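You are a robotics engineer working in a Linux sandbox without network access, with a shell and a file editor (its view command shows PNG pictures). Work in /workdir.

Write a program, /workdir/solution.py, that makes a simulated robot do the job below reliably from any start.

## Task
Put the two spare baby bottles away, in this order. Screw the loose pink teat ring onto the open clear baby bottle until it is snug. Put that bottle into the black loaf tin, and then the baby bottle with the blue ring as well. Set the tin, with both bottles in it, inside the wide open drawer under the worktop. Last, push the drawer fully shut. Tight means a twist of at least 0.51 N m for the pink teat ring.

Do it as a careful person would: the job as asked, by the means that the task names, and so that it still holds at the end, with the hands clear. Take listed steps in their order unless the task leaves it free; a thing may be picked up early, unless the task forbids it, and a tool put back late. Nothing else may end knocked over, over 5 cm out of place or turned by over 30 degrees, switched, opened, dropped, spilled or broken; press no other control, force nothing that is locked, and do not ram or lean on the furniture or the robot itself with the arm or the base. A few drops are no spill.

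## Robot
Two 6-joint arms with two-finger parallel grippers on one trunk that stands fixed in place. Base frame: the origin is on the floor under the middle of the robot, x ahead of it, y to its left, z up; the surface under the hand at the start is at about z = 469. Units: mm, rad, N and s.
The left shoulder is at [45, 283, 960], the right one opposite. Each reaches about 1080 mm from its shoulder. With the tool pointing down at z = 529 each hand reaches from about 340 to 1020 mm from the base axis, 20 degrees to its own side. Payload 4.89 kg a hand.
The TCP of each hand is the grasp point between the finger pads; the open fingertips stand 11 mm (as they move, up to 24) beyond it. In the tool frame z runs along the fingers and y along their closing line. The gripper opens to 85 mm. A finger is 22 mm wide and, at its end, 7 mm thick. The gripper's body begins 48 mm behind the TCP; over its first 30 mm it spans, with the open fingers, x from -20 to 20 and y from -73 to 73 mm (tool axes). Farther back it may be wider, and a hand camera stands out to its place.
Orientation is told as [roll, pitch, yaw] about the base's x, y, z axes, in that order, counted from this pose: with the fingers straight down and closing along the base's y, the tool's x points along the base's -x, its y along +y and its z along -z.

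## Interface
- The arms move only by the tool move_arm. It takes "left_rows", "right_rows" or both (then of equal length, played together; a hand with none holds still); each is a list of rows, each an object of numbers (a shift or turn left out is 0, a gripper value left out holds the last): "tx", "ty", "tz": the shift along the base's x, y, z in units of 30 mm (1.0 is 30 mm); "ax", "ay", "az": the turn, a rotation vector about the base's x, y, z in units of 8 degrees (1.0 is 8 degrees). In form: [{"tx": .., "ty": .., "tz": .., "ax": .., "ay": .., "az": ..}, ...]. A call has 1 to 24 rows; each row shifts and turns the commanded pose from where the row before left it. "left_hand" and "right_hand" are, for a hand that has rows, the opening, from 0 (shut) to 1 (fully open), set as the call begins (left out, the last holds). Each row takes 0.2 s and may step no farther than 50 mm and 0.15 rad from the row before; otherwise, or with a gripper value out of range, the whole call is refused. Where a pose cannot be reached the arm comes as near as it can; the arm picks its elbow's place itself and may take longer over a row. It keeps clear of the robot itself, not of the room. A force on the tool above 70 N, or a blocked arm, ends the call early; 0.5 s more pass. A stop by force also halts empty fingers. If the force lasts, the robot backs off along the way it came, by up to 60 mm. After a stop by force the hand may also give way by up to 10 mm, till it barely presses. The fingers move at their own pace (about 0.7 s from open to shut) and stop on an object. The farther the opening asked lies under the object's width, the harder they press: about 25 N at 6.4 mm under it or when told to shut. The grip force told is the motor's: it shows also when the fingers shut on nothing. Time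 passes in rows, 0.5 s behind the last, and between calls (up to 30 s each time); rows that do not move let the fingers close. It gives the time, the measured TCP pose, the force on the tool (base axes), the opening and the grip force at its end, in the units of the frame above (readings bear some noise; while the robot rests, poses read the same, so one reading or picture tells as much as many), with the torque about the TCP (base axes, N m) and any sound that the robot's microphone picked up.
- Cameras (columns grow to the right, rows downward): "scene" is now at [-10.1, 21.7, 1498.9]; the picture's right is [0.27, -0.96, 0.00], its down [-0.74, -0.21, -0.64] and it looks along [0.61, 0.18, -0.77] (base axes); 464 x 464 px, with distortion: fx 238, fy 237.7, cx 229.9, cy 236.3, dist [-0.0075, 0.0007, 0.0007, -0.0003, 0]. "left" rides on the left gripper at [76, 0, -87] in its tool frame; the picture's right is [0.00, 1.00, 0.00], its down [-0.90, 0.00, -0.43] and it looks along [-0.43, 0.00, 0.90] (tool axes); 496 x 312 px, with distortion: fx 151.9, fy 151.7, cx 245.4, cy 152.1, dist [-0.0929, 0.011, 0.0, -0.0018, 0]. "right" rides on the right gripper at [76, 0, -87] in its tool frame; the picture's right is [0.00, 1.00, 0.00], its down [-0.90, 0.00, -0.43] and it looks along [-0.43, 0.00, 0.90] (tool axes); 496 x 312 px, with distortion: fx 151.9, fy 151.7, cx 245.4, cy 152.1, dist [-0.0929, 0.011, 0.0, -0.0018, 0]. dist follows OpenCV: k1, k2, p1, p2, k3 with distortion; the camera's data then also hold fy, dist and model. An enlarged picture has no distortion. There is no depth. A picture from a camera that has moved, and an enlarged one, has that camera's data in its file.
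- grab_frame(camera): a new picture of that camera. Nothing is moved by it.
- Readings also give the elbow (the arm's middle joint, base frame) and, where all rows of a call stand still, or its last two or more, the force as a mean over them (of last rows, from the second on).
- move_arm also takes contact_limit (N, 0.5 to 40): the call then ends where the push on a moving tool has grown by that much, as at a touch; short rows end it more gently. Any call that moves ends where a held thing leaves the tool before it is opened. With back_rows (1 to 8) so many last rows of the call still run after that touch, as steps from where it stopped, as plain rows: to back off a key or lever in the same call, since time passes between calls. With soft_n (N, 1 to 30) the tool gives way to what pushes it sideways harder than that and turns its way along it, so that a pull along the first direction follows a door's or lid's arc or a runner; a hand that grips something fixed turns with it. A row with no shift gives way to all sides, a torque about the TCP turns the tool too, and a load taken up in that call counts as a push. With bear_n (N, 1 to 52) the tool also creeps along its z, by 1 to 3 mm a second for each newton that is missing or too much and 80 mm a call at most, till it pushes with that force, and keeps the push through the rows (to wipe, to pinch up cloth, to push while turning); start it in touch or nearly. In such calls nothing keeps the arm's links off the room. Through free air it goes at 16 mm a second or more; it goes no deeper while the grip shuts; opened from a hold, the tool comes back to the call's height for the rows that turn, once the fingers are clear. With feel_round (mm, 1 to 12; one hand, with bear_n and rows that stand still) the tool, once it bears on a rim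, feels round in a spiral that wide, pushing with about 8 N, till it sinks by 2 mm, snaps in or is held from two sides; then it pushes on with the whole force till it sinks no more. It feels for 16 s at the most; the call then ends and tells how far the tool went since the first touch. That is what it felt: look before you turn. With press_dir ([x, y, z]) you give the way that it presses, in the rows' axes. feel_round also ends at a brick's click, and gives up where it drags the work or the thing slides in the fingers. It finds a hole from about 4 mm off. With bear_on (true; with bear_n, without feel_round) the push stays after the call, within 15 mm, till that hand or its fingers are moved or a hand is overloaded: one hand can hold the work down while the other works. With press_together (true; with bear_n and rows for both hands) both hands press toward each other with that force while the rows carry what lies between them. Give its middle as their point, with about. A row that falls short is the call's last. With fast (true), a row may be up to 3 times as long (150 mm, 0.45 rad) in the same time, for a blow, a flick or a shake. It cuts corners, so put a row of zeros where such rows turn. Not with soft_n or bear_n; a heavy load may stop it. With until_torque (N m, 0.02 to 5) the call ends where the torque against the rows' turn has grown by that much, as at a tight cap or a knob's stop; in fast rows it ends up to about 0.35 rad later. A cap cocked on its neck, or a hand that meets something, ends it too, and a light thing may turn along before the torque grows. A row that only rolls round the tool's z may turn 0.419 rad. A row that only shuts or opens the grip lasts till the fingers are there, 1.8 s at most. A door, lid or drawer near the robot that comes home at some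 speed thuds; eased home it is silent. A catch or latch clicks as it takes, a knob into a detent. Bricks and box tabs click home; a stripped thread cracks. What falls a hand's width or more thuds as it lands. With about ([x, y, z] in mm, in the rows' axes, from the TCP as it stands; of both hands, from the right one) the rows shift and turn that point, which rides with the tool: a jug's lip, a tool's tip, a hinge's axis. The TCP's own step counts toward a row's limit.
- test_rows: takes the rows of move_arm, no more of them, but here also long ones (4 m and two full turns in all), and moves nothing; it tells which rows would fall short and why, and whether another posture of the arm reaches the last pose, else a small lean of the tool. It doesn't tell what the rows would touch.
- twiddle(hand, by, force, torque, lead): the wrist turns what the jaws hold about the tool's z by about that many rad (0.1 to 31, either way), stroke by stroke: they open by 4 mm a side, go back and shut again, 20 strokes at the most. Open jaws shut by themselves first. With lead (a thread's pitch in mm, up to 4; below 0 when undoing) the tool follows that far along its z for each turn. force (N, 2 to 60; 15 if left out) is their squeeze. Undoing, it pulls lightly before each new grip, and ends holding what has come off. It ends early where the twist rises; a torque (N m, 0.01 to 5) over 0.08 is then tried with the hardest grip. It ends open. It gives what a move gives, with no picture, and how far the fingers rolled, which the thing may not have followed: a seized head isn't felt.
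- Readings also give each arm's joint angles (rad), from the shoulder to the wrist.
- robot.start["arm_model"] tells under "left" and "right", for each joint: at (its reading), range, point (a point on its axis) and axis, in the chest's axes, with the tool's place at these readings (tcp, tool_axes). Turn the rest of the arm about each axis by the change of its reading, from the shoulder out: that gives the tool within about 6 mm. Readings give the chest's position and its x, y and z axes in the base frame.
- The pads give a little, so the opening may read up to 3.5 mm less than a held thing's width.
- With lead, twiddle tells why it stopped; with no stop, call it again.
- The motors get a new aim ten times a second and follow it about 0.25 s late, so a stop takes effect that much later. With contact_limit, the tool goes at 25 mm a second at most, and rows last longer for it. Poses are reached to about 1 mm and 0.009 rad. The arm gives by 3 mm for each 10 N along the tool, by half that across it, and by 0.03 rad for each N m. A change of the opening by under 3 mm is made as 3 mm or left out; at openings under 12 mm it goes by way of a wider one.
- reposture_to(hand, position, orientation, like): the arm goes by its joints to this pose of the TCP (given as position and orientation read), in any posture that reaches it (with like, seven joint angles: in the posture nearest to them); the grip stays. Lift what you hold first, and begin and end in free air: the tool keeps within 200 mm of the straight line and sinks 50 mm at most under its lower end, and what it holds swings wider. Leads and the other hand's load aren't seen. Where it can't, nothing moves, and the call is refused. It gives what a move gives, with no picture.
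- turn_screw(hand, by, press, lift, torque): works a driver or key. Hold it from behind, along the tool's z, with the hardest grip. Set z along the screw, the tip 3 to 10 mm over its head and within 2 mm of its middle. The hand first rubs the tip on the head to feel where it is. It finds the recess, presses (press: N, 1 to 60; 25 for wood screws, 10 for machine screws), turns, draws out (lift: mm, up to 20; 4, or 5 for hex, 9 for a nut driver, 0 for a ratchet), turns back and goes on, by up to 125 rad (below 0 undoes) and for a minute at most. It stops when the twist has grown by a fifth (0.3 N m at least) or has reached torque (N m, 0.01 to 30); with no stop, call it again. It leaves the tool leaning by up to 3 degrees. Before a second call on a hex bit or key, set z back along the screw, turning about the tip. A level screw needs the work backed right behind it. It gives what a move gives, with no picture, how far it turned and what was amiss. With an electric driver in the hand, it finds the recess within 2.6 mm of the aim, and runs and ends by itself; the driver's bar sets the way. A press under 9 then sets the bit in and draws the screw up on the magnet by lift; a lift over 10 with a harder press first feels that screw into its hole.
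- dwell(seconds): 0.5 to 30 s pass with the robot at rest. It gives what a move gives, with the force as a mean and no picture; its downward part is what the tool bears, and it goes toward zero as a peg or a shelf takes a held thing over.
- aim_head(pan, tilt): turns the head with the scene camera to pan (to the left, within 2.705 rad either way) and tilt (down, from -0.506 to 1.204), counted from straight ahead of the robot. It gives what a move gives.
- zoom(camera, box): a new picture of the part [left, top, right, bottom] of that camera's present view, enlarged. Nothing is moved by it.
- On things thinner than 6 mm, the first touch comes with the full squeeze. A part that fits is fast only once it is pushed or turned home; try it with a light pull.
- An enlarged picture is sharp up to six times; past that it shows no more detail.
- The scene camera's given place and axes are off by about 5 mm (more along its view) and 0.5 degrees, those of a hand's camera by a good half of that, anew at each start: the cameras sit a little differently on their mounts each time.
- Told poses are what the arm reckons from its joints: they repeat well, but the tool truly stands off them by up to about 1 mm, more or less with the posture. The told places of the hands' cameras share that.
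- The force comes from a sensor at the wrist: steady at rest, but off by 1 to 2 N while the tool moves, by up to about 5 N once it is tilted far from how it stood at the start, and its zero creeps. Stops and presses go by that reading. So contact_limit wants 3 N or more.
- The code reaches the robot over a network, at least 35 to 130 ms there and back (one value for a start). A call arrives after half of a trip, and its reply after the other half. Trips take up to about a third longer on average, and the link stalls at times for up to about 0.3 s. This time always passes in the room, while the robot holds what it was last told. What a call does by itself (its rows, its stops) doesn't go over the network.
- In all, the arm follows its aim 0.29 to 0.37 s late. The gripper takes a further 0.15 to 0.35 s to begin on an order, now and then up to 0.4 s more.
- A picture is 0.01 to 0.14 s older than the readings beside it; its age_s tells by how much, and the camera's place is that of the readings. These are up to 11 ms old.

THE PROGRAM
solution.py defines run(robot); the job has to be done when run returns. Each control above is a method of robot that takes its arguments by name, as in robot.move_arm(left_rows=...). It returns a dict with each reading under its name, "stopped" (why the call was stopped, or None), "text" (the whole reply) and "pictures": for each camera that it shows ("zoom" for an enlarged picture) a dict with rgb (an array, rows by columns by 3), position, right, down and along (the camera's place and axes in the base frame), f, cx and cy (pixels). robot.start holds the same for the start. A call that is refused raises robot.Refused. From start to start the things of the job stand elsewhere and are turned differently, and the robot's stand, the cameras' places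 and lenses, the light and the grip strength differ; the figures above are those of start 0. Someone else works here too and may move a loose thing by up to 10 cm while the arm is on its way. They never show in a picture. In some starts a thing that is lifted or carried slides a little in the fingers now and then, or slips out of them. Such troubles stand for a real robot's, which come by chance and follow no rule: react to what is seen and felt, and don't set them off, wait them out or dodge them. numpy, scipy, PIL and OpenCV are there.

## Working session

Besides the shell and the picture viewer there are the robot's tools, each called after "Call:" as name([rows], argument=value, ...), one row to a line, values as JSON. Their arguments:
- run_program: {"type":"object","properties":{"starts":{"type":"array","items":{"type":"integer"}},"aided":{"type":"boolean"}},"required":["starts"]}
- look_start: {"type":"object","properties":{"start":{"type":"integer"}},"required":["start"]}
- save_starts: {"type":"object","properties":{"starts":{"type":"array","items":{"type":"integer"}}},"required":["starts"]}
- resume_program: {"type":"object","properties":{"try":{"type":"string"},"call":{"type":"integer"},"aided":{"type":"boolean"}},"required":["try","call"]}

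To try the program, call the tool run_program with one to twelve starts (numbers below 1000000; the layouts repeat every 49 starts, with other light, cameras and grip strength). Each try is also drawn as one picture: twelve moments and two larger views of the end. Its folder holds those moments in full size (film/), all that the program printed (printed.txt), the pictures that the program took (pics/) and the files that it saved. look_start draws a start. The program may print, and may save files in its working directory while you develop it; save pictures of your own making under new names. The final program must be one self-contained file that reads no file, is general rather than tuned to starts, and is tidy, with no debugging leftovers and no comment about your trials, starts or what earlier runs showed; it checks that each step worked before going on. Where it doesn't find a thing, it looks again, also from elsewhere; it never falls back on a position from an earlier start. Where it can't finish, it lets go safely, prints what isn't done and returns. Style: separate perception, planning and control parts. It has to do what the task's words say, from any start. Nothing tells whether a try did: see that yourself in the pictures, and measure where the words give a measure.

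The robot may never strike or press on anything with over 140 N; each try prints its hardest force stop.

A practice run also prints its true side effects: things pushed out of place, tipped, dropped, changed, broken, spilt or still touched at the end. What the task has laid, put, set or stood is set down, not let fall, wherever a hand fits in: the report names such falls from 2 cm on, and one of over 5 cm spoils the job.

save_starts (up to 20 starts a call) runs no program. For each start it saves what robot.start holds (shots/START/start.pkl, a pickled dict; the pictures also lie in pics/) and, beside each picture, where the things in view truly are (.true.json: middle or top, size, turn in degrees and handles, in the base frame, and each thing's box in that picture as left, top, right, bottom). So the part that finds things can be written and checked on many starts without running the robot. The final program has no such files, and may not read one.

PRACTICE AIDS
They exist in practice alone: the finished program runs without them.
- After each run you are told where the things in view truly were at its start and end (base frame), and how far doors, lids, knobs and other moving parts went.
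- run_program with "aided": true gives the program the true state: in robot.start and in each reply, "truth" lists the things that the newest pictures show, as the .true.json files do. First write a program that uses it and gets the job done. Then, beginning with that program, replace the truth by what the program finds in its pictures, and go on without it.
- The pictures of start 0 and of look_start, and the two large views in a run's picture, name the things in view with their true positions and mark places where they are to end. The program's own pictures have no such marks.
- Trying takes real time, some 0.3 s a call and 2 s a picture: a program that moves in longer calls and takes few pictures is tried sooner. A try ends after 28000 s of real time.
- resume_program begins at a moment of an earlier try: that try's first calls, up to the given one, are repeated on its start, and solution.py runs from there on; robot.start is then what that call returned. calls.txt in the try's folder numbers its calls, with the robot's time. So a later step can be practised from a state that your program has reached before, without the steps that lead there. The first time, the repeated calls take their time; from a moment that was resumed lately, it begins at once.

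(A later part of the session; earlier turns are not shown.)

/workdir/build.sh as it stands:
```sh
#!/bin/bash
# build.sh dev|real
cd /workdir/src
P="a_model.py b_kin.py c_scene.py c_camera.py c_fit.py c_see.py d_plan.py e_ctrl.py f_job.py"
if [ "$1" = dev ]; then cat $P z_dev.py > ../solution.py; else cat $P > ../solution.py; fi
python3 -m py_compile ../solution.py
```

```bash
cd /workdir; tail -c +18001 src/d_plan.py
```

```text
     room = self.space(hand, FULL_OPENING, travelling=True).along(poses[:, None])
        value = (acceptable(room, 20) - 25 * np.abs(np.log(far / distance)) - 15 * np.abs(steep - dip)
                 - 5 * np.abs(wrap(heading - yaw_of(self.scene.room))))
        return [poses[k] for k in np.argsort(-value)[:4] if np.isfinite(value[k])]

    def rest_poses(self, hand):
        """Poses that keep a hand drawn in on its own side, the best first."""
        arm = self.arms[hand]
        outward, far, high = combinations(np.radians(np.arange(-10, 71, 10.0)), (380, 440), (1200, 1270, 1340))
        heading = -arm.sense * outward
        poses = tool_frame(arm.base * [1, 1, 0] + vec(far * np.cos(heading), far * np.sin(heading), high),
                           heading, np.full(len(far), math.pi / 2))
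        room = self.space(hand, FULL_OPENING, travelling=True).at_poses(poses)
        value = acceptable(np.minimum(room, 70), 20) - 30 * np.abs(outward - 0.4) - 0.05 * high
        return [poses[k] for k in np.argsort(-value)[:4] if np.isfinite(value[k])]

    # ---- taking and setting down

    def load_of(self, name, grip):
        """Spheres that cover a gripped thing and what is in it, in tool axes."""
        return np.vstack([moved_spheres(np.linalg.inv(grip) @ self.scene.things[part], thing_spheres(part))
                          for part in self.scene.with_contents(name)])

    def carrying_space(self, hand, name, grip):
        return self.space(hand, JAWS[name][1], load=self.load_of(name, grip), touching=("worktop", "drawer floor"),
                          things=self.without(*self.scene.with_contents(name)))

    def taking_space(self, hand, name, things=None, other=None):
        return self.space(hand, JAWS[name][0], touching=(name, "worktop", "drawer floor"), things=things, other=other)

    def lifts(self, name, goal):
        """How much a thing rises at the start, and how high it arrives over its goal."""
        start, sinks = self.scene.things[name], goal[2, 3] < DRAWER_TOP_Z
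        if name == TIN:
            clear = [LIFT if sinks else 6.0] * 2
        else:
            clear = [LIFT_OVER_TIN if self.scene.over_tin(pose) else LIFT for pose in (start, goal)]
        return [max(WORKTOP_Z + height - pose[2, 3], 0.0) for height, pose in zip(clear, (start, goal))]

    def placings(self, hand, name, grip, goals, costs, wanted=3):
        """The best ways to set a gripped thing at one of the goals, as (value, goal, turn)."""
        start = self.scene.things[name]
        if name == TIN:
            index, half_turns = combinations(np.arange(len(goals)), (-2, -1, 0, 1, 2))
            turn = wrap(yaw_of(goals)[index] - yaw_of(start)) + math.pi * half_turns
        else:
            index, turn = combinations(np.arange(len(goals)), np.radians(np.arange(-90, 91, 10.0)))
        ends = frame(origin(goals)[index], yaw_of(start) + turn)
        tools = ends @ np.linalg.inv(start) @ grip
        arm = self.arms[hand]
        joints, first = arm.solve(tools), arm.solve(grip)
        swing = arm.sense * (joints[:, 0] - first[0]) - turn
        unwound = np.abs(np.nan_to_num(arm.sense * (joints[:, 5] - first[5]) - swing)) < 2.5
        cost = np.where(unwound, costs[index] + 3 * np.abs(turn), np.inf)
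        carrying, rise = self.carrying_space(hand, name, grip), self.lifts(name, goals[0])[1]
        leaving = self.taking_space(hand, name, self.without(*self.scene.with_contents(name)))
        lowest = rise if self.scene.over_tin(goals[0]) and name != TIN else 0.0
        heights = np.linspace(lowest, rise, 2 + int((rise - lowest) / 50))
        values = {}

        def evaluate(chosen):
            down = shifted(tools[chosen, None], heights[:, None] * UP)
            room = np.minimum(carrying.along(down), leaving.approaches(tools[chosen])[1])
            values.update(zip(chosen, acceptable(room) - cost[chosen]))
            return [values[k] for k in chosen]

        bounds = acceptable(np.minimum(arm.leeway(joints), ENOUGH_ROOM)) - cost
        return [(values[k], ends[k], turn[k]) for k in best_first(bounds, evaluate, wanted, chunk=40, budget=600)]

    def carry(self, hand, name, grip, goals, costs):
        """For a thing in this grip: the goal it will stand at and the way there, or None."""
        start = self.scene.things[name]
        for _, goal, turn in self.placings(hand, name, grip, goals, costs):
            way = self.carrying_way(self.carrying_space(hand, name, grip), np.linalg.inv(start) @ grip,
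                                    start, goal, turn, self.lifts(name, goal))
            if way is not None:
                return goal, way
        return None

    def choose_grip(self, name, goals, costs):
        """The hand and grip that best bring a thing to one of the goals, or None."""
        grips, penalty = grips_on(name, self.scene.things[name], loaded=bool(self.scene.contents(name)))
        hands = np.repeat(HANDS, len(grips))
        grips, penalty = np.concatenate([grips, grips]), np.tile(penalty, 2)
        room = np.concatenate([self.taking_space(hand, name).approaches(grips[hands == hand])[1] for hand in HANDS])
        twist = np.concatenate([np.abs(self.arms[hand].solve(grips[hands == hand])[:, 4:] - [math.pi / 2, 0]) @ [4, 1]
                                for hand in HANDS])
        in_reach = np.concatenate([np.full(len(grips) // 2, length(origin(goals) - self.arms[hand].base).min() < 1100)
                                   for hand in HANDS])
        bounds = np.where(in_reach, acceptable(room) - penalty - np.nan_to_num(twist), -np.inf)

        def evaluate(chosen):
            found = [self.placings(hands[k], name, grips[k], goals, costs, wanted=1) for k in chosen]
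            return [bounds[k] + best[0][0] - ENOUGH_ROOM + costs.min() if best else -np.inf for k, best in zip(chosen, found)]

        for k in best_first(bounds, evaluate, wanted=4, chunk=8, budget=120):
            if self.carry(hands[k], name, grips[k], goals, costs):
                return str(hands[k]), grips[k]
        return None

    # ---- places

    def free_spots(self, name, hands):
        """Free places near the worktop's edge that all these hands reach with ease, and their costs."""
        points = self.worktop_points((70, 100, 130, 170), 30.0)
        far = np.max([length(points - self.arms[hand].base) for hand in hands], 0)
        room = self.room_for(name, frame(points))
        cost = 0.1 * np.maximum(far - 750, 0) + 0.2 * np.maximum(90 - room, 0) + 0.01 * length(points - origin(self.scene.things[name]))
        chosen = [k for k in np.argsort(cost) if room[k] > 40][:30]
        return frame(points[chosen]), cost[chosen]

    def spare_places(self, name, hand):
        """Places where a hand can put a thing aside, and their costs."""
        return self.tin_stations() if name == TIN else self.free_spots(name, [hand])

    def slots(self, name):
        """The places in the tin that are left for a bottle, and their costs."""
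        slots = self.scene.things[TIN] @ frame(vec([-TIN_SLOT, TIN_SLOT], 0.0, TIN_FLOOR_Z))
        for other in self.scene.contents(TIN):
            if other != name:
                return slots[[np.argmax(length(origin(slots) - origin(self.scene.things[other])))]], np.zeros(1)
        # The first bottle leaves the nearer place to the arm that will bring the second.
        second = origin(self.scene.things.get(BLUE, self.scene.things[TIN]))
        far = length(origin(slots) - min((arm.base for arm in self.arms.values()), key=lambda base: length(base - second)))
        return slots, 0.15 * (far.max() - far)

    def drawer_places(self):
        """Places for the tin on the drawer's floor, and their costs."""
        u, v, yaw = combinations(np.arange(-130.0, 30.0, 25.0), np.arange(-240.0, 241.0, 60.0), np.radians(np.arange(0, 180, 15.0)))
        places = self.scene.room @ frame(vec(u, v, DRAWER_FLOOR_Z), yaw)
        corners = local(self.scene.room, placed(places, vec(*combinations((-1, 1), (-1, 1)), 0.0) * np.r_[TIN_HALF, 0]))
        inside = ((corners[..., 0].min(1) > PANEL_IN_U + 35) & (corners[..., 0].max(1) < UPPER_HANDLE_U - 35)
                  & (np.abs(corners[..., 1]).max(1) < DRAWER_HALF - 40))
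        away = np.abs(v - local(self.scene.room, origin(self.scene.things[TIN]))[1])
        return places[inside], (0.02 * np.abs(v) + 0.01 * away)[inside]

    def loading_room(self, places):
        """How well the tin, once filled, could be lifted from each of the places."""
        grips = (places[:, None] @ wall_grips(loaded=True)[0]).reshape(-1, 4, 4)
        spaces = [self.space(hand, JAWS[TIN][0], things=self.without(TIN, PINK, BLUE)) for hand in HANDS]
        room = [np.minimum(space.approaches(grips)[1], space.at_poses(shifted(grips, LIFT * UP))) for space in spaces]
        return np.max(room, 0).reshape(len(places), -1).max(1)

    def tin_stations(self):
        """Places near the tin where it can be filled and lifted with ease, and their costs."""
        tin = self.scene.things[TIN]
        points = self.worktop_points(np.arange(80, 300, 30), 40.0)
        index, yaw = combinations(np.arange(len(points)), yaw_of(tin) + np.radians(np.arange(-90, 90, 15.0)))
        places = frame(points[index], yaw)
        cost = 0.04 * length(origin(places) - origin(tin))
        room = self.room_for(TIN, places, ignored=self.scene.contents(TIN))
        cost += 0.2 * np.maximum(80 - room, 0)
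        chosen = best_first(np.where(room > 40, -cost, -np.inf), wanted=120,
                            evaluate=lambda k: np.where(self.loading_room(places[k]) >= ENOUGH_ROOM, -cost[k], -np.inf))
        return places[chosen], cost[chosen]

    # ---- screwing

    def bottle(self):
        """The name that the bottle for the pink ring goes by just now."""
        return OPEN if OPEN in self.scene.things else PINK

    @staticmethod
    def holds(spots, heading):
        return backed(tool_frame(spots + HOLD_HEIGHT * UP, heading, np.full(np.shape(heading), HOLD_PITCH)), 4.0)

    def sweep(self, hand, spots, z):
        """Upright tool poses over the spots, through half a turn of the wrist: (N, 5, 4, 4)."""
        arm = self.arms[hand]
        reach = (spots - arm.base)[..., :2]
        swing = np.arctan2(reach[..., 1], reach[..., 0]) - arm.sense * np.arcsin(np.minimum(arm.wrist_offset / length(reach), 1))
        heading = swing[..., None] + np.linspace(-math.pi / 2, math.pi / 2, 5)
        return tool_frame((spots * [1, 1, 0] + z * UP)[..., None, :], heading, np.full(heading.shape, math.pi / 2))

    def ring_grips(self, hand, things=None, other=None):
        """Upright grips on the loose ring with the room that each has, the best first."""
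        foot = origin(self.scene.things[RING])
        grips = self.sweep(hand, foot, foot[2] + RING_GRIP_Z)
        grips = np.concatenate([grips, turned(grips[:-1], foot, math.pi / 8)])
        room = self.taking_space(hand, RING, things, other).approaches(grips)[1]
        order = np.argsort(-(room - np.nan_to_num(np.abs(self.arms[hand].solve(grips)[:, 5]))))
        return grips[order], room[order]

    def choose_screwing(self, with_ring=True):
        """The best arrangement for screwing, with the bottle left where it is if that will do."""
        here = origin(self.scene.things[self.bottle()])
        spots = np.vstack([here, self.worktop_points((50, 65, 85, 110, 140), 25.0)])
        room = self.room_for(self.bottle(), frame(spots))
        depth = local(self.scene.room, spots)[:, 0] - WORKTOP_EDGE_U
        cost = 8 + 0.02 * length(spots - here) + 0.15 * np.maximum(90 - depth, 0) + 0.2 * np.maximum(80 - room, 0)
        cost = np.r_[0.0, np.where(room > 35, cost, np.inf)[1:]]
        index, heading = combinations(np.arange(len(spots)), HEADINGS)
        options = []
        for holder, screwer in (HANDS, HANDS[::-1]):
            tops = np.concatenate([self.sweep(screwer, spots, HOVER_Z - 15)[:, 2:3], self.sweep(screwer, spots, NECK_LOOK_Z),
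                                   self.sweep(screwer, spots, WORKTOP_Z + RING_TIGHT_Z + RING_GRIP_Z)[:, ::-1]], 1)
            top_room = self.space(screwer, FULL_OPENING, things=self.without(OPEN, RING, PINK)).along(tops)
            holds = self.holds(spots[index], heading)
            leeway = np.minimum(self.arms[holder].leeway(self.arms[holder].solve(holds)), top_room[index])
            facing = np.arctan2(*(spots - self.arms[holder].base).T[1::-1])
            price = cost[index] + 4 * np.abs(wrap(heading - facing[index]))
            values = {}

            def evaluate(chosen):
                least = np.minimum(leeway[chosen], self.holding_space(holder).approaches(holds[chosen])[1])
                for k, value in zip(chosen, least):
                    if value >= LEAST_ROOM:
                        value = min(value, self.sharing_room(holder, holds[k], screwer, tops[index[k]], spots[index[k]], with_ring))
                    values[k] = float(acceptable(value)) - price[k]
                return [values[k] for k in chosen]

            for k in best_first(acceptable(leeway) - price, evaluate, wanted=8, chunk=20, budget=500):
                options.append((values[k], Screwing(holder, screwer, spots[index[k]], holds[k], heading[k])))
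        return [option for _, option in sorted(options, key=lambda pair: -pair[0])]

    def holding_space(self, hand):
        """The obstacles for the holding hand; its camera is meant to pass just over the worktop."""
        space = self.space(hand, JAWS[OPEN][0], things=self.without(OPEN, PINK))
        space.boxes = [(name, shifted(pose, -20 * UP) if name == "worktop" else pose, half) for name, pose, half in space.boxes]
        return space

    def sharing_room(self, holder, hold, screwer, tops, spot, with_ring):
        """The room that the screwing arm has beside the holding arm."""
        arm = self.arms[holder]
        joints = arm.solve(hold)
        links = np.column_stack(arm.links(joints)[1:])
        room = self.space(screwer, FULL_OPENING, things={}, other=links).along(tops[None])[0] + 10
        if with_ring:
            whole = np.column_stack(arm.spheres(joints, JAWS[OPEN][1]))
            room = min(room, self.ring_grips(screwer, {**self.scene.things, OPEN: frame(spot)}, whole)[1][0])
        return room

    # ---- the drawer

    def choose_push(self):
        """The push on the drawer's front that takes it farthest, or None."""
        scene, left = self.scene, DRAWER_TRAVEL - self.scene.pushed
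        v, heading, pitch = combinations(np.arange(-420.0, 421.0, 60.0), np.radians(np.arange(-180, 180, 15.0)), np.radians([90, 75, 60, 48, 36]))
        keep = (np.abs(heading) < 0.8) | (pitch > 1.5)
        v, heading, pitch = v[keep], heading[keep], pitch[keep]
        tools = tool_frame(np.zeros(3), heading, pitch)
        tips = placed(tools, vec(*combinations((-11, 11), (-7, 7)), tip_length(0)))
        height = np.interp(pitch, [0.9, 1.5], [660, 688])
        tools = scene.room @ shifted(tools, vec(PANEL_OUT_U + scene.pushed - tips[..., 0].max(1), v, height - tips[..., 2].mean(1)))
        inward = scene.room[:3, 0]
        strokes = np.linspace(0, left, 2 + int(left / 25))
        best, best_value = None, -np.inf
        for hand in HANDS:
            room = self.space(hand, 0.0, things={}, touching=("panel",)).along(self.way_to_push(tools))
            reached = np.where(room >= 15, 0.0, -np.inf)
            for stroke in strokes[1:]:
                going = np.flatnonzero(reached >= stroke - strokes[1] - 1)
                space = self.space(hand, 0.0, things={}, touching=("panel", "cupboards"), pushed=scene.pushed + stroke)
                now = space.at_poses(shifted(tools[going], stroke * inward))
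                going, now = going[now >= 15], now[now >= 15]
                reached[going], room[going] = stroke, np.minimum(room[going], now)
            value = (0.1 * np.minimum(reached, 280) + 40 * (reached >= left - 1) + room
                     - 0.12 * np.abs(v) - 3 * np.abs(heading) + np.where(reached > 0, 0, -np.inf))
            k = np.argmax(value)
            if value[k] > best_value:
                best, best_value = Push(hand, tools[k], reached[k]), value[k]
        return best

    def way_to_push(self, touches):
        """Poses from above down to just before the drawer's front."""
        inward, back = self.scene.room[:3, 0], -touches[..., :3, 2] * [1, 1, 0]
        steps = [(0.45, 230), (0.45, 140), (0.3, 60), (0.0, 0)]
        return np.stack([shifted(touches, 100 * share * back + rise * UP - 20 * inward) for share, rise in steps] + [touches], -3)
```

```bash
cd /workdir; cat src/c_camera.py src/c_see.py
```

```text
class Picture:
    """One picture with its camera's pose (x right, y down, z along the view) and lens."""

    def __init__(self, camera, data, mount, blockers):
        self.camera, self.rgb, self.blockers = camera, np.asarray(data["rgb"]), blockers
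        self.told = from_axes(np.array(data["position"]), unit(np.array(data["right"])), unit(np.array(data["along"])))
        self.pose = self.told @ mount
        self.focal = np.array([data["f"], data.get("fy", data["f"])], float)
        self.centre = np.array([data["cx"], data["cy"]], float)
        self.dist = np.zeros(5) if data.get("dist") is None else np.array(data["dist"], float)
        self.size = np.array(self.rgb.shape[1::-1])
        self._tones = {}

    def project(self, points):
        """Pixels (column, row) of points; NaN for points that are not before the lens."""
        seen = local(self.pose, points)
        with np.errstate(invalid="ignore", divide="ignore"):
            flat = seen[..., :2] / seen[..., 2:]
        squared = dot(flat, flat)
        flat = np.where(((seen[..., 2] > 5) & (squared < 9))[..., None], flat, np.nan)
        if self.dist.any():
            k1, k2, p1, p2, _ = self.dist
            x, y = flat[..., 0], flat[..., 1]
            flat = (flat * (1 + k1 * squared + k2 * squared ** 2)[..., None]
                    + np.stack([2 * p1 * x * y + p2 * (squared + 2 * x * x), p1 * (squared + 2 * y * y) + 2 * p2 * x * y], -1))
        return self.centre + self.focal * flat

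    def rays(self, pixels):
        """Unit directions of the lines of sight through pixels."""
        lens = np.array([[self.focal[0], 0, self.centre[0]], [0, self.focal[1], self.centre[1]], [0, 0, 1]])
        flat = cv2.undistortPointsIter(np.reshape(pixels, (-1, 1, 2)).astype(float), lens, self.dist, None, None,
                                       (cv2.TERM_CRITERIA_COUNT, 20, 0)).reshape(np.shape(pixels))
        return unit(vec(flat[..., 0], flat[..., 1], 1.0)) @ self.pose[:3, :3].T

    def scale_at(self, point):
        """Pixels to a millimetre at a point."""
        return self.focal[0] / max(local(self.pose, point)[2], 30.0)

    def tone(self, weights, blur):
        """A weighted sum of the colours' logarithms; its differences do not depend on light or colour cast."""
        key = (weights, round(blur, 1))
        if key not in self._tones:
            smooth = cv2.GaussianBlur(self.rgb.astype(np.float32), (0, 0), key[1])
            self._tones[key] = np.log(smooth + 10.0) @ np.float32(weights)
        return self._tones[key]

    def depths(self, spheres):
        """For every fourth pixel, how far the view is free of the spheres."""
        rays = self.rays(np.stack(np.meshgrid(*(np.arange(0, n + 4, 4) for n in self.size)), -1))
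        toward, radii = spheres[:, :3] - origin(self.pose), spheres[:, 3] * 1.2
        ahead = rays @ toward.T
        hit = (dot(toward, toward) - ahead ** 2 < radii ** 2) & (ahead > 0) & (length(toward) > radii + 12)
        return np.where(hit, ahead, np.inf).min(-1, initial=np.inf)

    def free_depths(self):
        return self.depths(self.blockers)

    def hidden_by(self, spheres):
        """The same picture with other spheres standing in the way."""
        twin = copy.copy(self)
        twin.blockers, twin.free_depths = spheres, self.depths(spheres)
        return twin

    def shows(self, points, pixels):
        """Which of the points, given with their pixels, lie in the picture and are not hidden."""
        inside = ((pixels > 1) & (pixels < self.size - 2)).all(-1)
        cell = np.where(inside[..., None], pixels / 4 + 0.5, 0).astype(int)
        return inside & (self.free_depths[cell[..., 1], cell[..., 0]] > length(points - origin(self.pose)))


class Cameras:
    """Takes pictures, and keeps what has been learnt of how the cameras sit on their mounts."""

    def __init__(self, body):
        self.body = body
        self.mounts = {camera: np.eye(4) for camera in ("scene",) + HANDS}
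        self.first = [self._picture(camera, data) for camera, data in body.robot.start["pictures"].items()]
        self.plain = {picture.camera: picture for picture in self.first}
        self.in_tool = {hand: np.linalg.inv(body.pose(hand)) @ self.plain[hand].told for hand in HANDS}

    def _picture(self, camera, data):
        return Picture(camera, data, self.mounts[camera], np.vstack([self.body.spheres(hand) for hand in HANDS]))

    def remount(self, camera, mount):
        self.mounts[camera] = mount
        for picture in self.first:
            picture.pose = picture.told @ self.mounts[picture.camera]

    def whole(self, camera):
        self.plain[camera] = self._picture(camera, self.body.call("grab_frame", camera=camera)["pictures"][camera])
        return self.plain[camera]

    def aim_head(self, target):
        """Turn the head toward a point and take a whole picture."""
        sight = target - origin(self.plain["scene"].pose)
        tilt = math.atan2(-sight[2], length(sight[:2]))
        self.body.call("aim_head", pan=math.atan2(sight[1], sight[0]), tilt=float(np.clip(tilt, -0.5, 1.2)))
        return self.whole("scene")

    def close_up(self, camera, points):
        """An enlarged picture of the part of a camera's view that holds the points, or None."""
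        view = copy.copy(self.plain[camera])
        if camera in HANDS:
            view.told = self.body.pose(camera) @ self.in_tool[camera]
        view.pose = view.told @ self.mounts[camera]
        pixels = view.project(points)
        pixels = np.clip(pixels[np.isfinite(pixels[:, 0])], 0, view.size)
        if len(pixels) == 0 or np.ptp(pixels, axis=0).min() < 3:
            return None
        half = view.size / 2 * np.clip((np.ptp(pixels, axis=0) / view.size).max(), 1 / 6, 0.8)
        middle = np.clip((pixels.min(0) + pixels.max(0)) / 2, half, view.size - 1 - half)
        reply = self.body.call("zoom", camera=camera, box=[int(edge) for edge in np.r_[middle - half, middle + half]])
        return self._picture(camera, reply["pictures"]["zoom"])


# ---- keeping track

LEAST_QUALITY = {TIN: 0.28, OPEN: 0.2, RING: 0.33, PINK: 0.33, BLUE: 0.33}
LEAST_SEEN = 0.35              # a thing of which less is in view cannot be judged
NEARBY, FAR_MOVE = 22.0, 120.0


def trial_places(name, points, yaws):
    """Rows of x and y, for the tin with each of the yaws."""
    if name != TIN:
        return points[:, :2]
    index, yaw = combinations(np.arange(len(points)), yaws)
    return np.c_[points[index, :2], yaw]


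class Eyes:
    """Finds the room and the things, and keeps the scene up to date."""

    def __init__(self, body):
        self.body, self.cameras = body, Cameras(body)
        for hand in HANDS:
            pads = placed(body.pose(hand), np.vstack([PAD_CORNERS * [1, side, 1] for side in (1.15, -1.15)]))
            self.cameras.remount(hand, find_hand_mount(self.cameras.close_up(hand, pads), body.pose(hand)))
        self.scene = Scene(self.find_kitchen())
        self.cameras.remount("scene", find_mount(self.cameras.plain["scene"], self.scene.room))
        self.middle = local(self.scene.room, np.zeros(3))[1]       # where along the worktop to look
        self.glance()

    def find_kitchen(self):
        """The room frame; where the first pictures do not show it, the head looks about."""
        pictures = list(self.cameras.first)
        for aside in (0.0, 500.0, -500.0, None):
            room, quality = find_room(pictures)
            if quality > 0.16:
                return room
            if aside is not None:
                pictures.append(self.cameras.aim_head(vec(600.0, aside, DRAWER_TOP_Z)))
        raise Setback("the open drawer is not in sight")

    def around(self, name, margin):
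        """Points that stand so far out round a thing."""
        spheres = moved_spheres(self.scene.things[name], thing_spheres(name))
        out = np.vstack([np.eye(3), -np.eye(3)])
        return (spheres[:, None, :3] + (spheres[:, 3:, None] + [margin, margin, min(margin, 20)]) * out).reshape(-1, 3)

    def among_others(self, name, picture):
        """The picture with the other things standing in the way of the named one."""
        return picture.hidden_by(np.vstack([picture.blockers, self.scene.spheres(besides=[name])]))

    def vacant(self, name, points):
        """Those of the points where the thing would not stand inside another."""
        for other, pose in self.scene.things.items():
            if other != name and TIN not in (name, other) and other in self.scene.loose():
                points = points[length((points - origin(pose))[:, :2]) > 48]
            elif other == TIN and name == OPEN:
                points = points[(np.abs(local(pose, points)[:, :2]) > TIN_HALF).any(1)]
        return points

    # ---- things whose places are not known

    def glance(self):
        """Get a first idea of the worktop without moving an arm."""
        whole, enlarged = self.overview()
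        self.search([TIN, BLUE, RING, OPEN], [enlarged] + [self.cameras.plain[hand] for hand in HANDS])
        self.scene.clutter = map_clutter([enlarged], self.cameras.first + [whole], self.scene)
        self.scene.doubted.update(self.scene.things)

    def overview(self):
        """Turn the head to the worktop: its whole picture and an enlarged one."""
        room, middle = self.scene.room, self.middle
        whole = self.cameras.aim_head(placed(room, vec([330.0], middle, WORKTOP_Z))[0])
        corners = vec(*combinations((WORKTOP_EDGE_U, WALL_U - 40), (middle - 550, middle + 450), (WORKTOP_Z, WORKTOP_Z + 160)))
        return whole, self.cameras.close_up("scene", placed(room, corners))

    def floors(self, name, drawer_too):
        """The places where a thing is looked for: points on the worktop, and perhaps in the drawer."""
        room, step = self.scene.room, 12.0 if name == TIN else 7.0
        points = placed(room, vec(*combinations(np.arange(WORKTOP_EDGE_U + 20, WALL_U - 25, step), np.arange(-1400.0, 1400.0, step)), WORKTOP_Z))
        yield points[np.min([length(points - arm.base) for arm in self.body.arms.values()], 0) < 1150]
        if drawer_too:
            yield placed(room, vec(*combinations(np.arange(PANEL_IN_U + 30, FRONTS_U, step), np.arange(-400.0, 400.0, step)), DRAWER_FLOOR_Z))

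    def search(self, names, pictures, drawer_too=False):
        """Find the named things anywhere that the pictures show."""
        scene = self.scene
        for name in names:
            scene.things.pop(name, None)
        for name in names:
            views = [self.among_others(name, picture) for picture in pictures]
            found = [locate(name, views, trial_places(name, self.vacant(name, points), np.radians(np.arange(0, 180, 9.0))), points[0, 2])
                     for points in self.floors(name, drawer_too)]
            best = max(found, key=lambda match: (match.quality - CHANCE_QUALITY[name]) * match.seen)
            if best.quality > LEAST_QUALITY[name] and best.seen > 2 * LEAST_SEEN:
                in_tin = name != TIN and scene.over_tin(best.pose)
                scene.things[name] = shifted(best.pose, in_tin * TIN_FLOOR_Z * UP)
        if along := [local(scene.room, origin(pose))[1] for name, pose in scene.things.items() if name != OPEN]:
            self.middle = (min(along) + max(along)) / 2

    # ---- things whose places are known

    def match(self, name, picture, reach):
        """The best fit of a thing within reach of where it is thought to be."""
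        pose, step = self.scene.things[name], (10.0 if name == TIN else 6.0)
        shifts = vec(*combinations(*[step * np.arange(-(reach // step), reach // step + 1)] * 2), 0.0)
        points = np.vstack([origin(pose), self.vacant(name, origin(pose) + shifts[length(shifts) <= reach])])
        yaws = yaw_of(pose) + 0.12 * np.array([0, -1, 1, -2, 2, -3, 3, -4, 4])[:9 if reach > NEARBY else 3]
        places = trial_places(name, points, yaws)
        match = locate(name, [picture], places, pose[2, 3], places[0])
        return match if name == TIN else replace(match, pose=frame(origin(match.pose), yaw_of(pose)))

    def notice_moves(self, picture):
        """Follow each loose thing that the picture shows to have left its place for another."""
        for name in sorted(self.scene.loose(), key=lambda name: name != TIN) if picture else ():
            view = self.among_others(name, picture)
            here = self.match(name, view, NEARBY)
            if here.seen < LEAST_SEEN:
                continue
            there = self.match(name, view, FAR_MOVE)
            clear = there.seen > LEAST_SEEN and there.quality > max(LEAST_QUALITY[name] + 0.1, here.quality + 0.08)
            best = there if clear else here
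            if best.quality > LEAST_QUALITY[name] + 0.1 and length(origin(best.pose) - origin(self.scene.things[name])) > NEARBY:
                self.scene.move(name, best.pose)

    def watch(self):
        """See with the head's camera whether anything has been moved."""
        if names := [name for name in self.scene.loose() if not self.scene.in_drawer(name)]:
            self.notice_moves(self.cameras.close_up("scene", np.vstack([self.around(name, FAR_MOVE) for name in names])))

    def inspect(self, name, hand):
        """Take a close look at a thing, and at what stands round it."""
        self.notice_moves(self.cameras.close_up(hand, self.around(name, FAR_MOVE)))
        if picture := self.cameras.close_up(hand, self.around(name, 30.0)):
            match = self.match(name, self.among_others(name, picture), NEARBY)
            if match.seen > LEAST_SEEN and match.quality < LEAST_QUALITY[name]:
                self.scene.doubted.add(name)
                raise Setback(f"the {name} is not to be seen at its place")
            if match.seen > LEAST_SEEN:
                self.scene.things[name] = match.pose

    def sight(self, name, hand):
        """An enlarged picture of a thing right under the hand."""
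        if (picture := self.cameras.close_up(hand, self.around(name, 14.0))) is None:
            raise Setback(f"the {name} is out of the camera's view")
        return picture

    def pinpoint(self, name, pictures):
        """The exact foot of a bottle, from pictures taken all round it."""
        foot, quality = pinpoint(name, pictures, origin(self.scene.things[name]))
        if quality < 0.2:
            self.scene.doubted.add(name)
            raise Setback(f"the top of the {name} is not to be made out")
        self.scene.things[name] = frame(foot)
        return foot

    def ring_offset(self, hand):
        """How far the gripped ring sits off the tool's axis."""
        foot, slid = ring_in_hand(self.sight(RING, hand), origin(self.scene.things[RING]))
        offset = (foot - origin(self.body.pose(hand))) * [1, 1, 0]
        if abs(slid) > 4.5 or length(offset) > 5:
            raise Setback("the ring has slid in the fingers")
        return offset
```

```bash
cd /workdir; ./build.sh dev; cat fakeall.sh; cat fake.py | head -150
```

```text
#!/bin/bash
# fakeall.sh JIT starts...
J=$1; shift; A=(); B=(); i=0
for s in "$@"; do if (( i++ % 2 )); then B+=($s); else A+=($s); fi; done
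export OMP_NUM_THREADS=1 OPENBLAS_NUM_THREADS=1
python3 fake.py $J ${A[@]} > /tmp/p0.txt 2>&1 & python3 fake.py $J ${B[@]} > /tmp/p1.txt 2>&1; wait
cat /tmp/p0.txt /tmp/p1.txt | sort -n | cut -c1-300
"""Kinematic stand-in for the robot, for testing the job logic. fake.py JIT starts..."""
import sys,time,json,pickle,io,contextlib
exec(''.join(open(f'src/{f}.py').read() for f in ('a_model','b_kin','c_scene','d_plan','e_ctrl','f_job')))
import glob,os
HM=pickle.load(open(os.environ.get('HM') or sorted(glob.glob('runs/018_start100/clutter*.pkl'))[-1],'rb'))[0]
MOST_MOVES=int(os.environ.get('MM',11))
def true_clutter(room,things={}):
    h=HM.copy(); c=Clutter.cells()[...,:2]
    for x,y,_,r in moved_spheres(np.linalg.inv(room),Scene(room,None,things).spheres()): h[length(c-[x,y])<r+15]=0
    return Clutter(room,h)
def map_clutter(c,d,scene): return true_clutter(scene.room,scene.things)
def layout(s):
    T={}
    for c in ('scene','left','right'):
        for t in json.load(open(f'shots/{s}/pics/000_{c}.true.json'))['things']: T[t['name']]=t
    d=T['wide middle drawer inside']; room=frame(np.array(d['top'])*[1,1,0],math.radians(d['yaw']+90))
    f=lambda n,k=0: frame(np.r_[T[n]['centre'][:2],910.],k*math.radians(T[n]['yaw']))
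    return room,{OPEN:f('pink baby bottle'),BLUE:f('chilled milk bottle'),TIN:f('loaf tin',1),RING:frame(origin(room@frame(vec(230,60,910))))}
class Robot:
    class Refused(Exception): pass
    def __init__(s,n,jit):
        s.start=pickle.load(open(f'shots/{n}/start.pkl','rb')); s.r=dict(s.start); s.room,s.T=layout(n); s.b=Body(s)
        s.P={h:s.b.pose(h) for h in HANDS}; s.op={h:85. for h in HANDS}; s.held={}; s.t=0; s.calls=0; s.log=[]; s.pushed=0
        s.rng=np.random.default_rng(jit*100+n); s.victim=[OPEN,RING,BLUE,TIN][s.rng.integers(4)] if jit else None
    def reply(s,stopped=None,text=''):
        for h in HANDS:
            q=s.b.arms[h].solve(s.P[h])
            s.r.update({h+'_position':origin(s.P[h]).copy(),h+'_orientation':Rotation.from_matrix(s.P[h][:3,:3]@TOOL_AT_ZERO).as_euler('xyz'),h+'_joint angles':np.insert(q,2,0),h+'_opening':s.op[h],h+'_finger_force':25. if h in s.held else 0})
        s.calls+=1; s.t+=.6; s.r.update(stopped=stopped,text=text,clock=round(s.t)); return dict(s.r)
    def over(s,p): return (np.abs(local(s.T[TIN],origin(p))[:2])<TIN_HALF).all()
    def floor(s,n):
        p=s.T[n]
        if n==RING and length((origin(p)-origin(s.T[OPEN]))[:2])<5: return 1014
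        if n!=TIN and s.over(p): return s.T[TIN][2,3]+4
        return 910 if local(s.room,origin(p))[0]>146 else 469
    def jaws(s,h,g):
        if g>0: s.op[h]=85*g; s.held.pop(h,None); return
        s.op[h]=0
        for n,p in s.T.items():
            l=local(p,origin(s.P[h]))
            if (n==TIN and abs(l[2]-64)<12 and (np.abs(l[:2])<np.array(TIN_HALF)+5).all()) or (n!=TIN and length(l[:2])<14 and 0<l[2]<(40 if n==RING else 130)):
                s.op[h]=58. if n!=TIN and n!=RING and l[2]<90 else JAWS[n][1]; s.held[h]=n
    def move_arm(s,**a):
        h='left' if 'left_rows' in a else 'right'; rows=a[h+'_rows']; assert len(rows)<=24
        if h+'_hand' in a: s.jaws(h,a[h+'_hand'])
        for r in rows:
            d=30*np.array([r.get(k,0) for k in('tx','ty','tz')]); w=ROW_TURN*np.array([r.get(k,0) for k in('ax','ay','az')])
            assert length(d)<=50 and (length(w)<=.15 or (length(w)<=.419 and abs(unit(w)@s.P[h][:3,2])>.999)),(d,w)
            P=shifted(s.P[h],d); P[:3,:3]=Rotation.from_rotvec(w).as_matrix()@P[:3,:3]; s.t+=.2
            q=s.b.arms[h].solve(P)
            if np.isnan(q).any(): s.log.append('!UNREACH'); return s.reply()
            M=P@np.linalg.inv(s.P[h]); s.P[h]=P
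            if h in s.held:
                n=s.held[h]
                for k in [n]+[k for k in (PINK,BLUE) if n==TIN and k in s.T and s.over(s.T[k])]: s.T[k]=M@s.T[k]
                if 'contact_limit' in a and s.T[n][2,3]<=s.floor(n): return s.reply('as much as was asked')
            elif s.op[h]==0 and P[2,3]<760:
                tip=local(s.room,placed(P,vec(*combinations((-11,11),(-7,7)),24)))[:,0].max(); s.pushed=max(s.pushed,tip-PANEL_OUT_U)
                if s.pushed>=420 and 'contact_limit' in a: return s.reply('as much as was asked','click')
            if s.victim in s.T and s.victim not in s.held.values() and length(origin(P)-origin(s.T[s.victim]))<300 and s.t>20: s.disturb()
        return s.reply()
    def disturb(s):
        n=s.victim; s.victim=None; P=Planner(Scene(s.room,true_clutter(s.room),s.T),s.b)
        for _ in range(100):
            a=s.rng.uniform(0,6.3); c=shifted(s.T[n],vec(np.cos(a),np.sin(a),0)*s.rng.uniform(60,100))
            if P.room_for(n,c[None])[0]>28 and min(length(origin(c)-a.base) for a in s.b.arms.values())<1060: s.T[n]=c; s.log.append('J:'+n); return
    def twiddle(s,hand,**a):
        s.T[PINK]=s.T.pop(OPEN); del s.T[RING]; s.held.pop(hand,None); s.held={h:PINK for h in s.held}; s.op[hand]=65.; s.t+=60
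        return dict(s.reply(text='rose to the torque'),**{'fingers rolled':4.4})
class Eyes:
    def __init__(s,body):
        s.w=body.robot; s.scene=Scene(s.w.room,true_clutter(s.w.room,s.w.T)); s.cameras=s; s.first=[]
        v=[local(s.w.room,origin(p))[1] for n,p in s.w.T.items() if n!=OPEN]; s.middle=(min(v)+max(v))/2
    def update(s,n):
        p=s.w.T[n].copy(); s.scene.things[n]=p if n==TIN or n not in s.scene.things else frame(origin(p),yaw_of(s.scene.things[n]))
    def overview(s): return 0,0
    def whole(s,h): s.w.log.append('L'+h[0]); return 0
    def search(s,names,p,d):
        for n in names: s.update(n)
    def watch(s):
        for n in s.scene.loose():
            if n in s.w.T: s.update(n)
    def inspect(s,n,h): s.update(n)
    def sight(s,n,h): return 0
    def pinpoint(s,n,p): s.update(n); return origin(s.w.T[n]).copy()
    def ring_offset(s,h): return np.zeros(3)
_take=Handler.take
def take(self,hand,name,grip,space_now,*a):
    self.body.robot.log.append(f"{name.split()[0][0]}{name.split()[1][0]}:{hand[0]}p{math.degrees(math.asin(min(1,-grip[2,2]))):.0f}r{space_now().approaches(grip[None])[1][0]:.0f}"); _take(self,hand,name,grip,space_now,*a)
Handler.take=take
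def sim(n,jit=0):
    R=Robot(n,jit); o=io.StringIO(); J=Job(R)
    with contextlib.redirect_stdout(o): print('Not done' if J.run() else 'Done')
    return R,J,' '.join(R.log)+' | '+' / '.join(l for l in o.getvalue().split('\n') if l.startswith(('Set','Not','Done','The')))
if __name__=='__main__':
    for n in map(int,sys.argv[2:]):
        t=time.time(); R,J,o=sim(n,int(sys.argv[1])); print(n,f'{time.time()-t:.0f}s T{R.t:.0f} c{R.calls}',o,flush=True)
```

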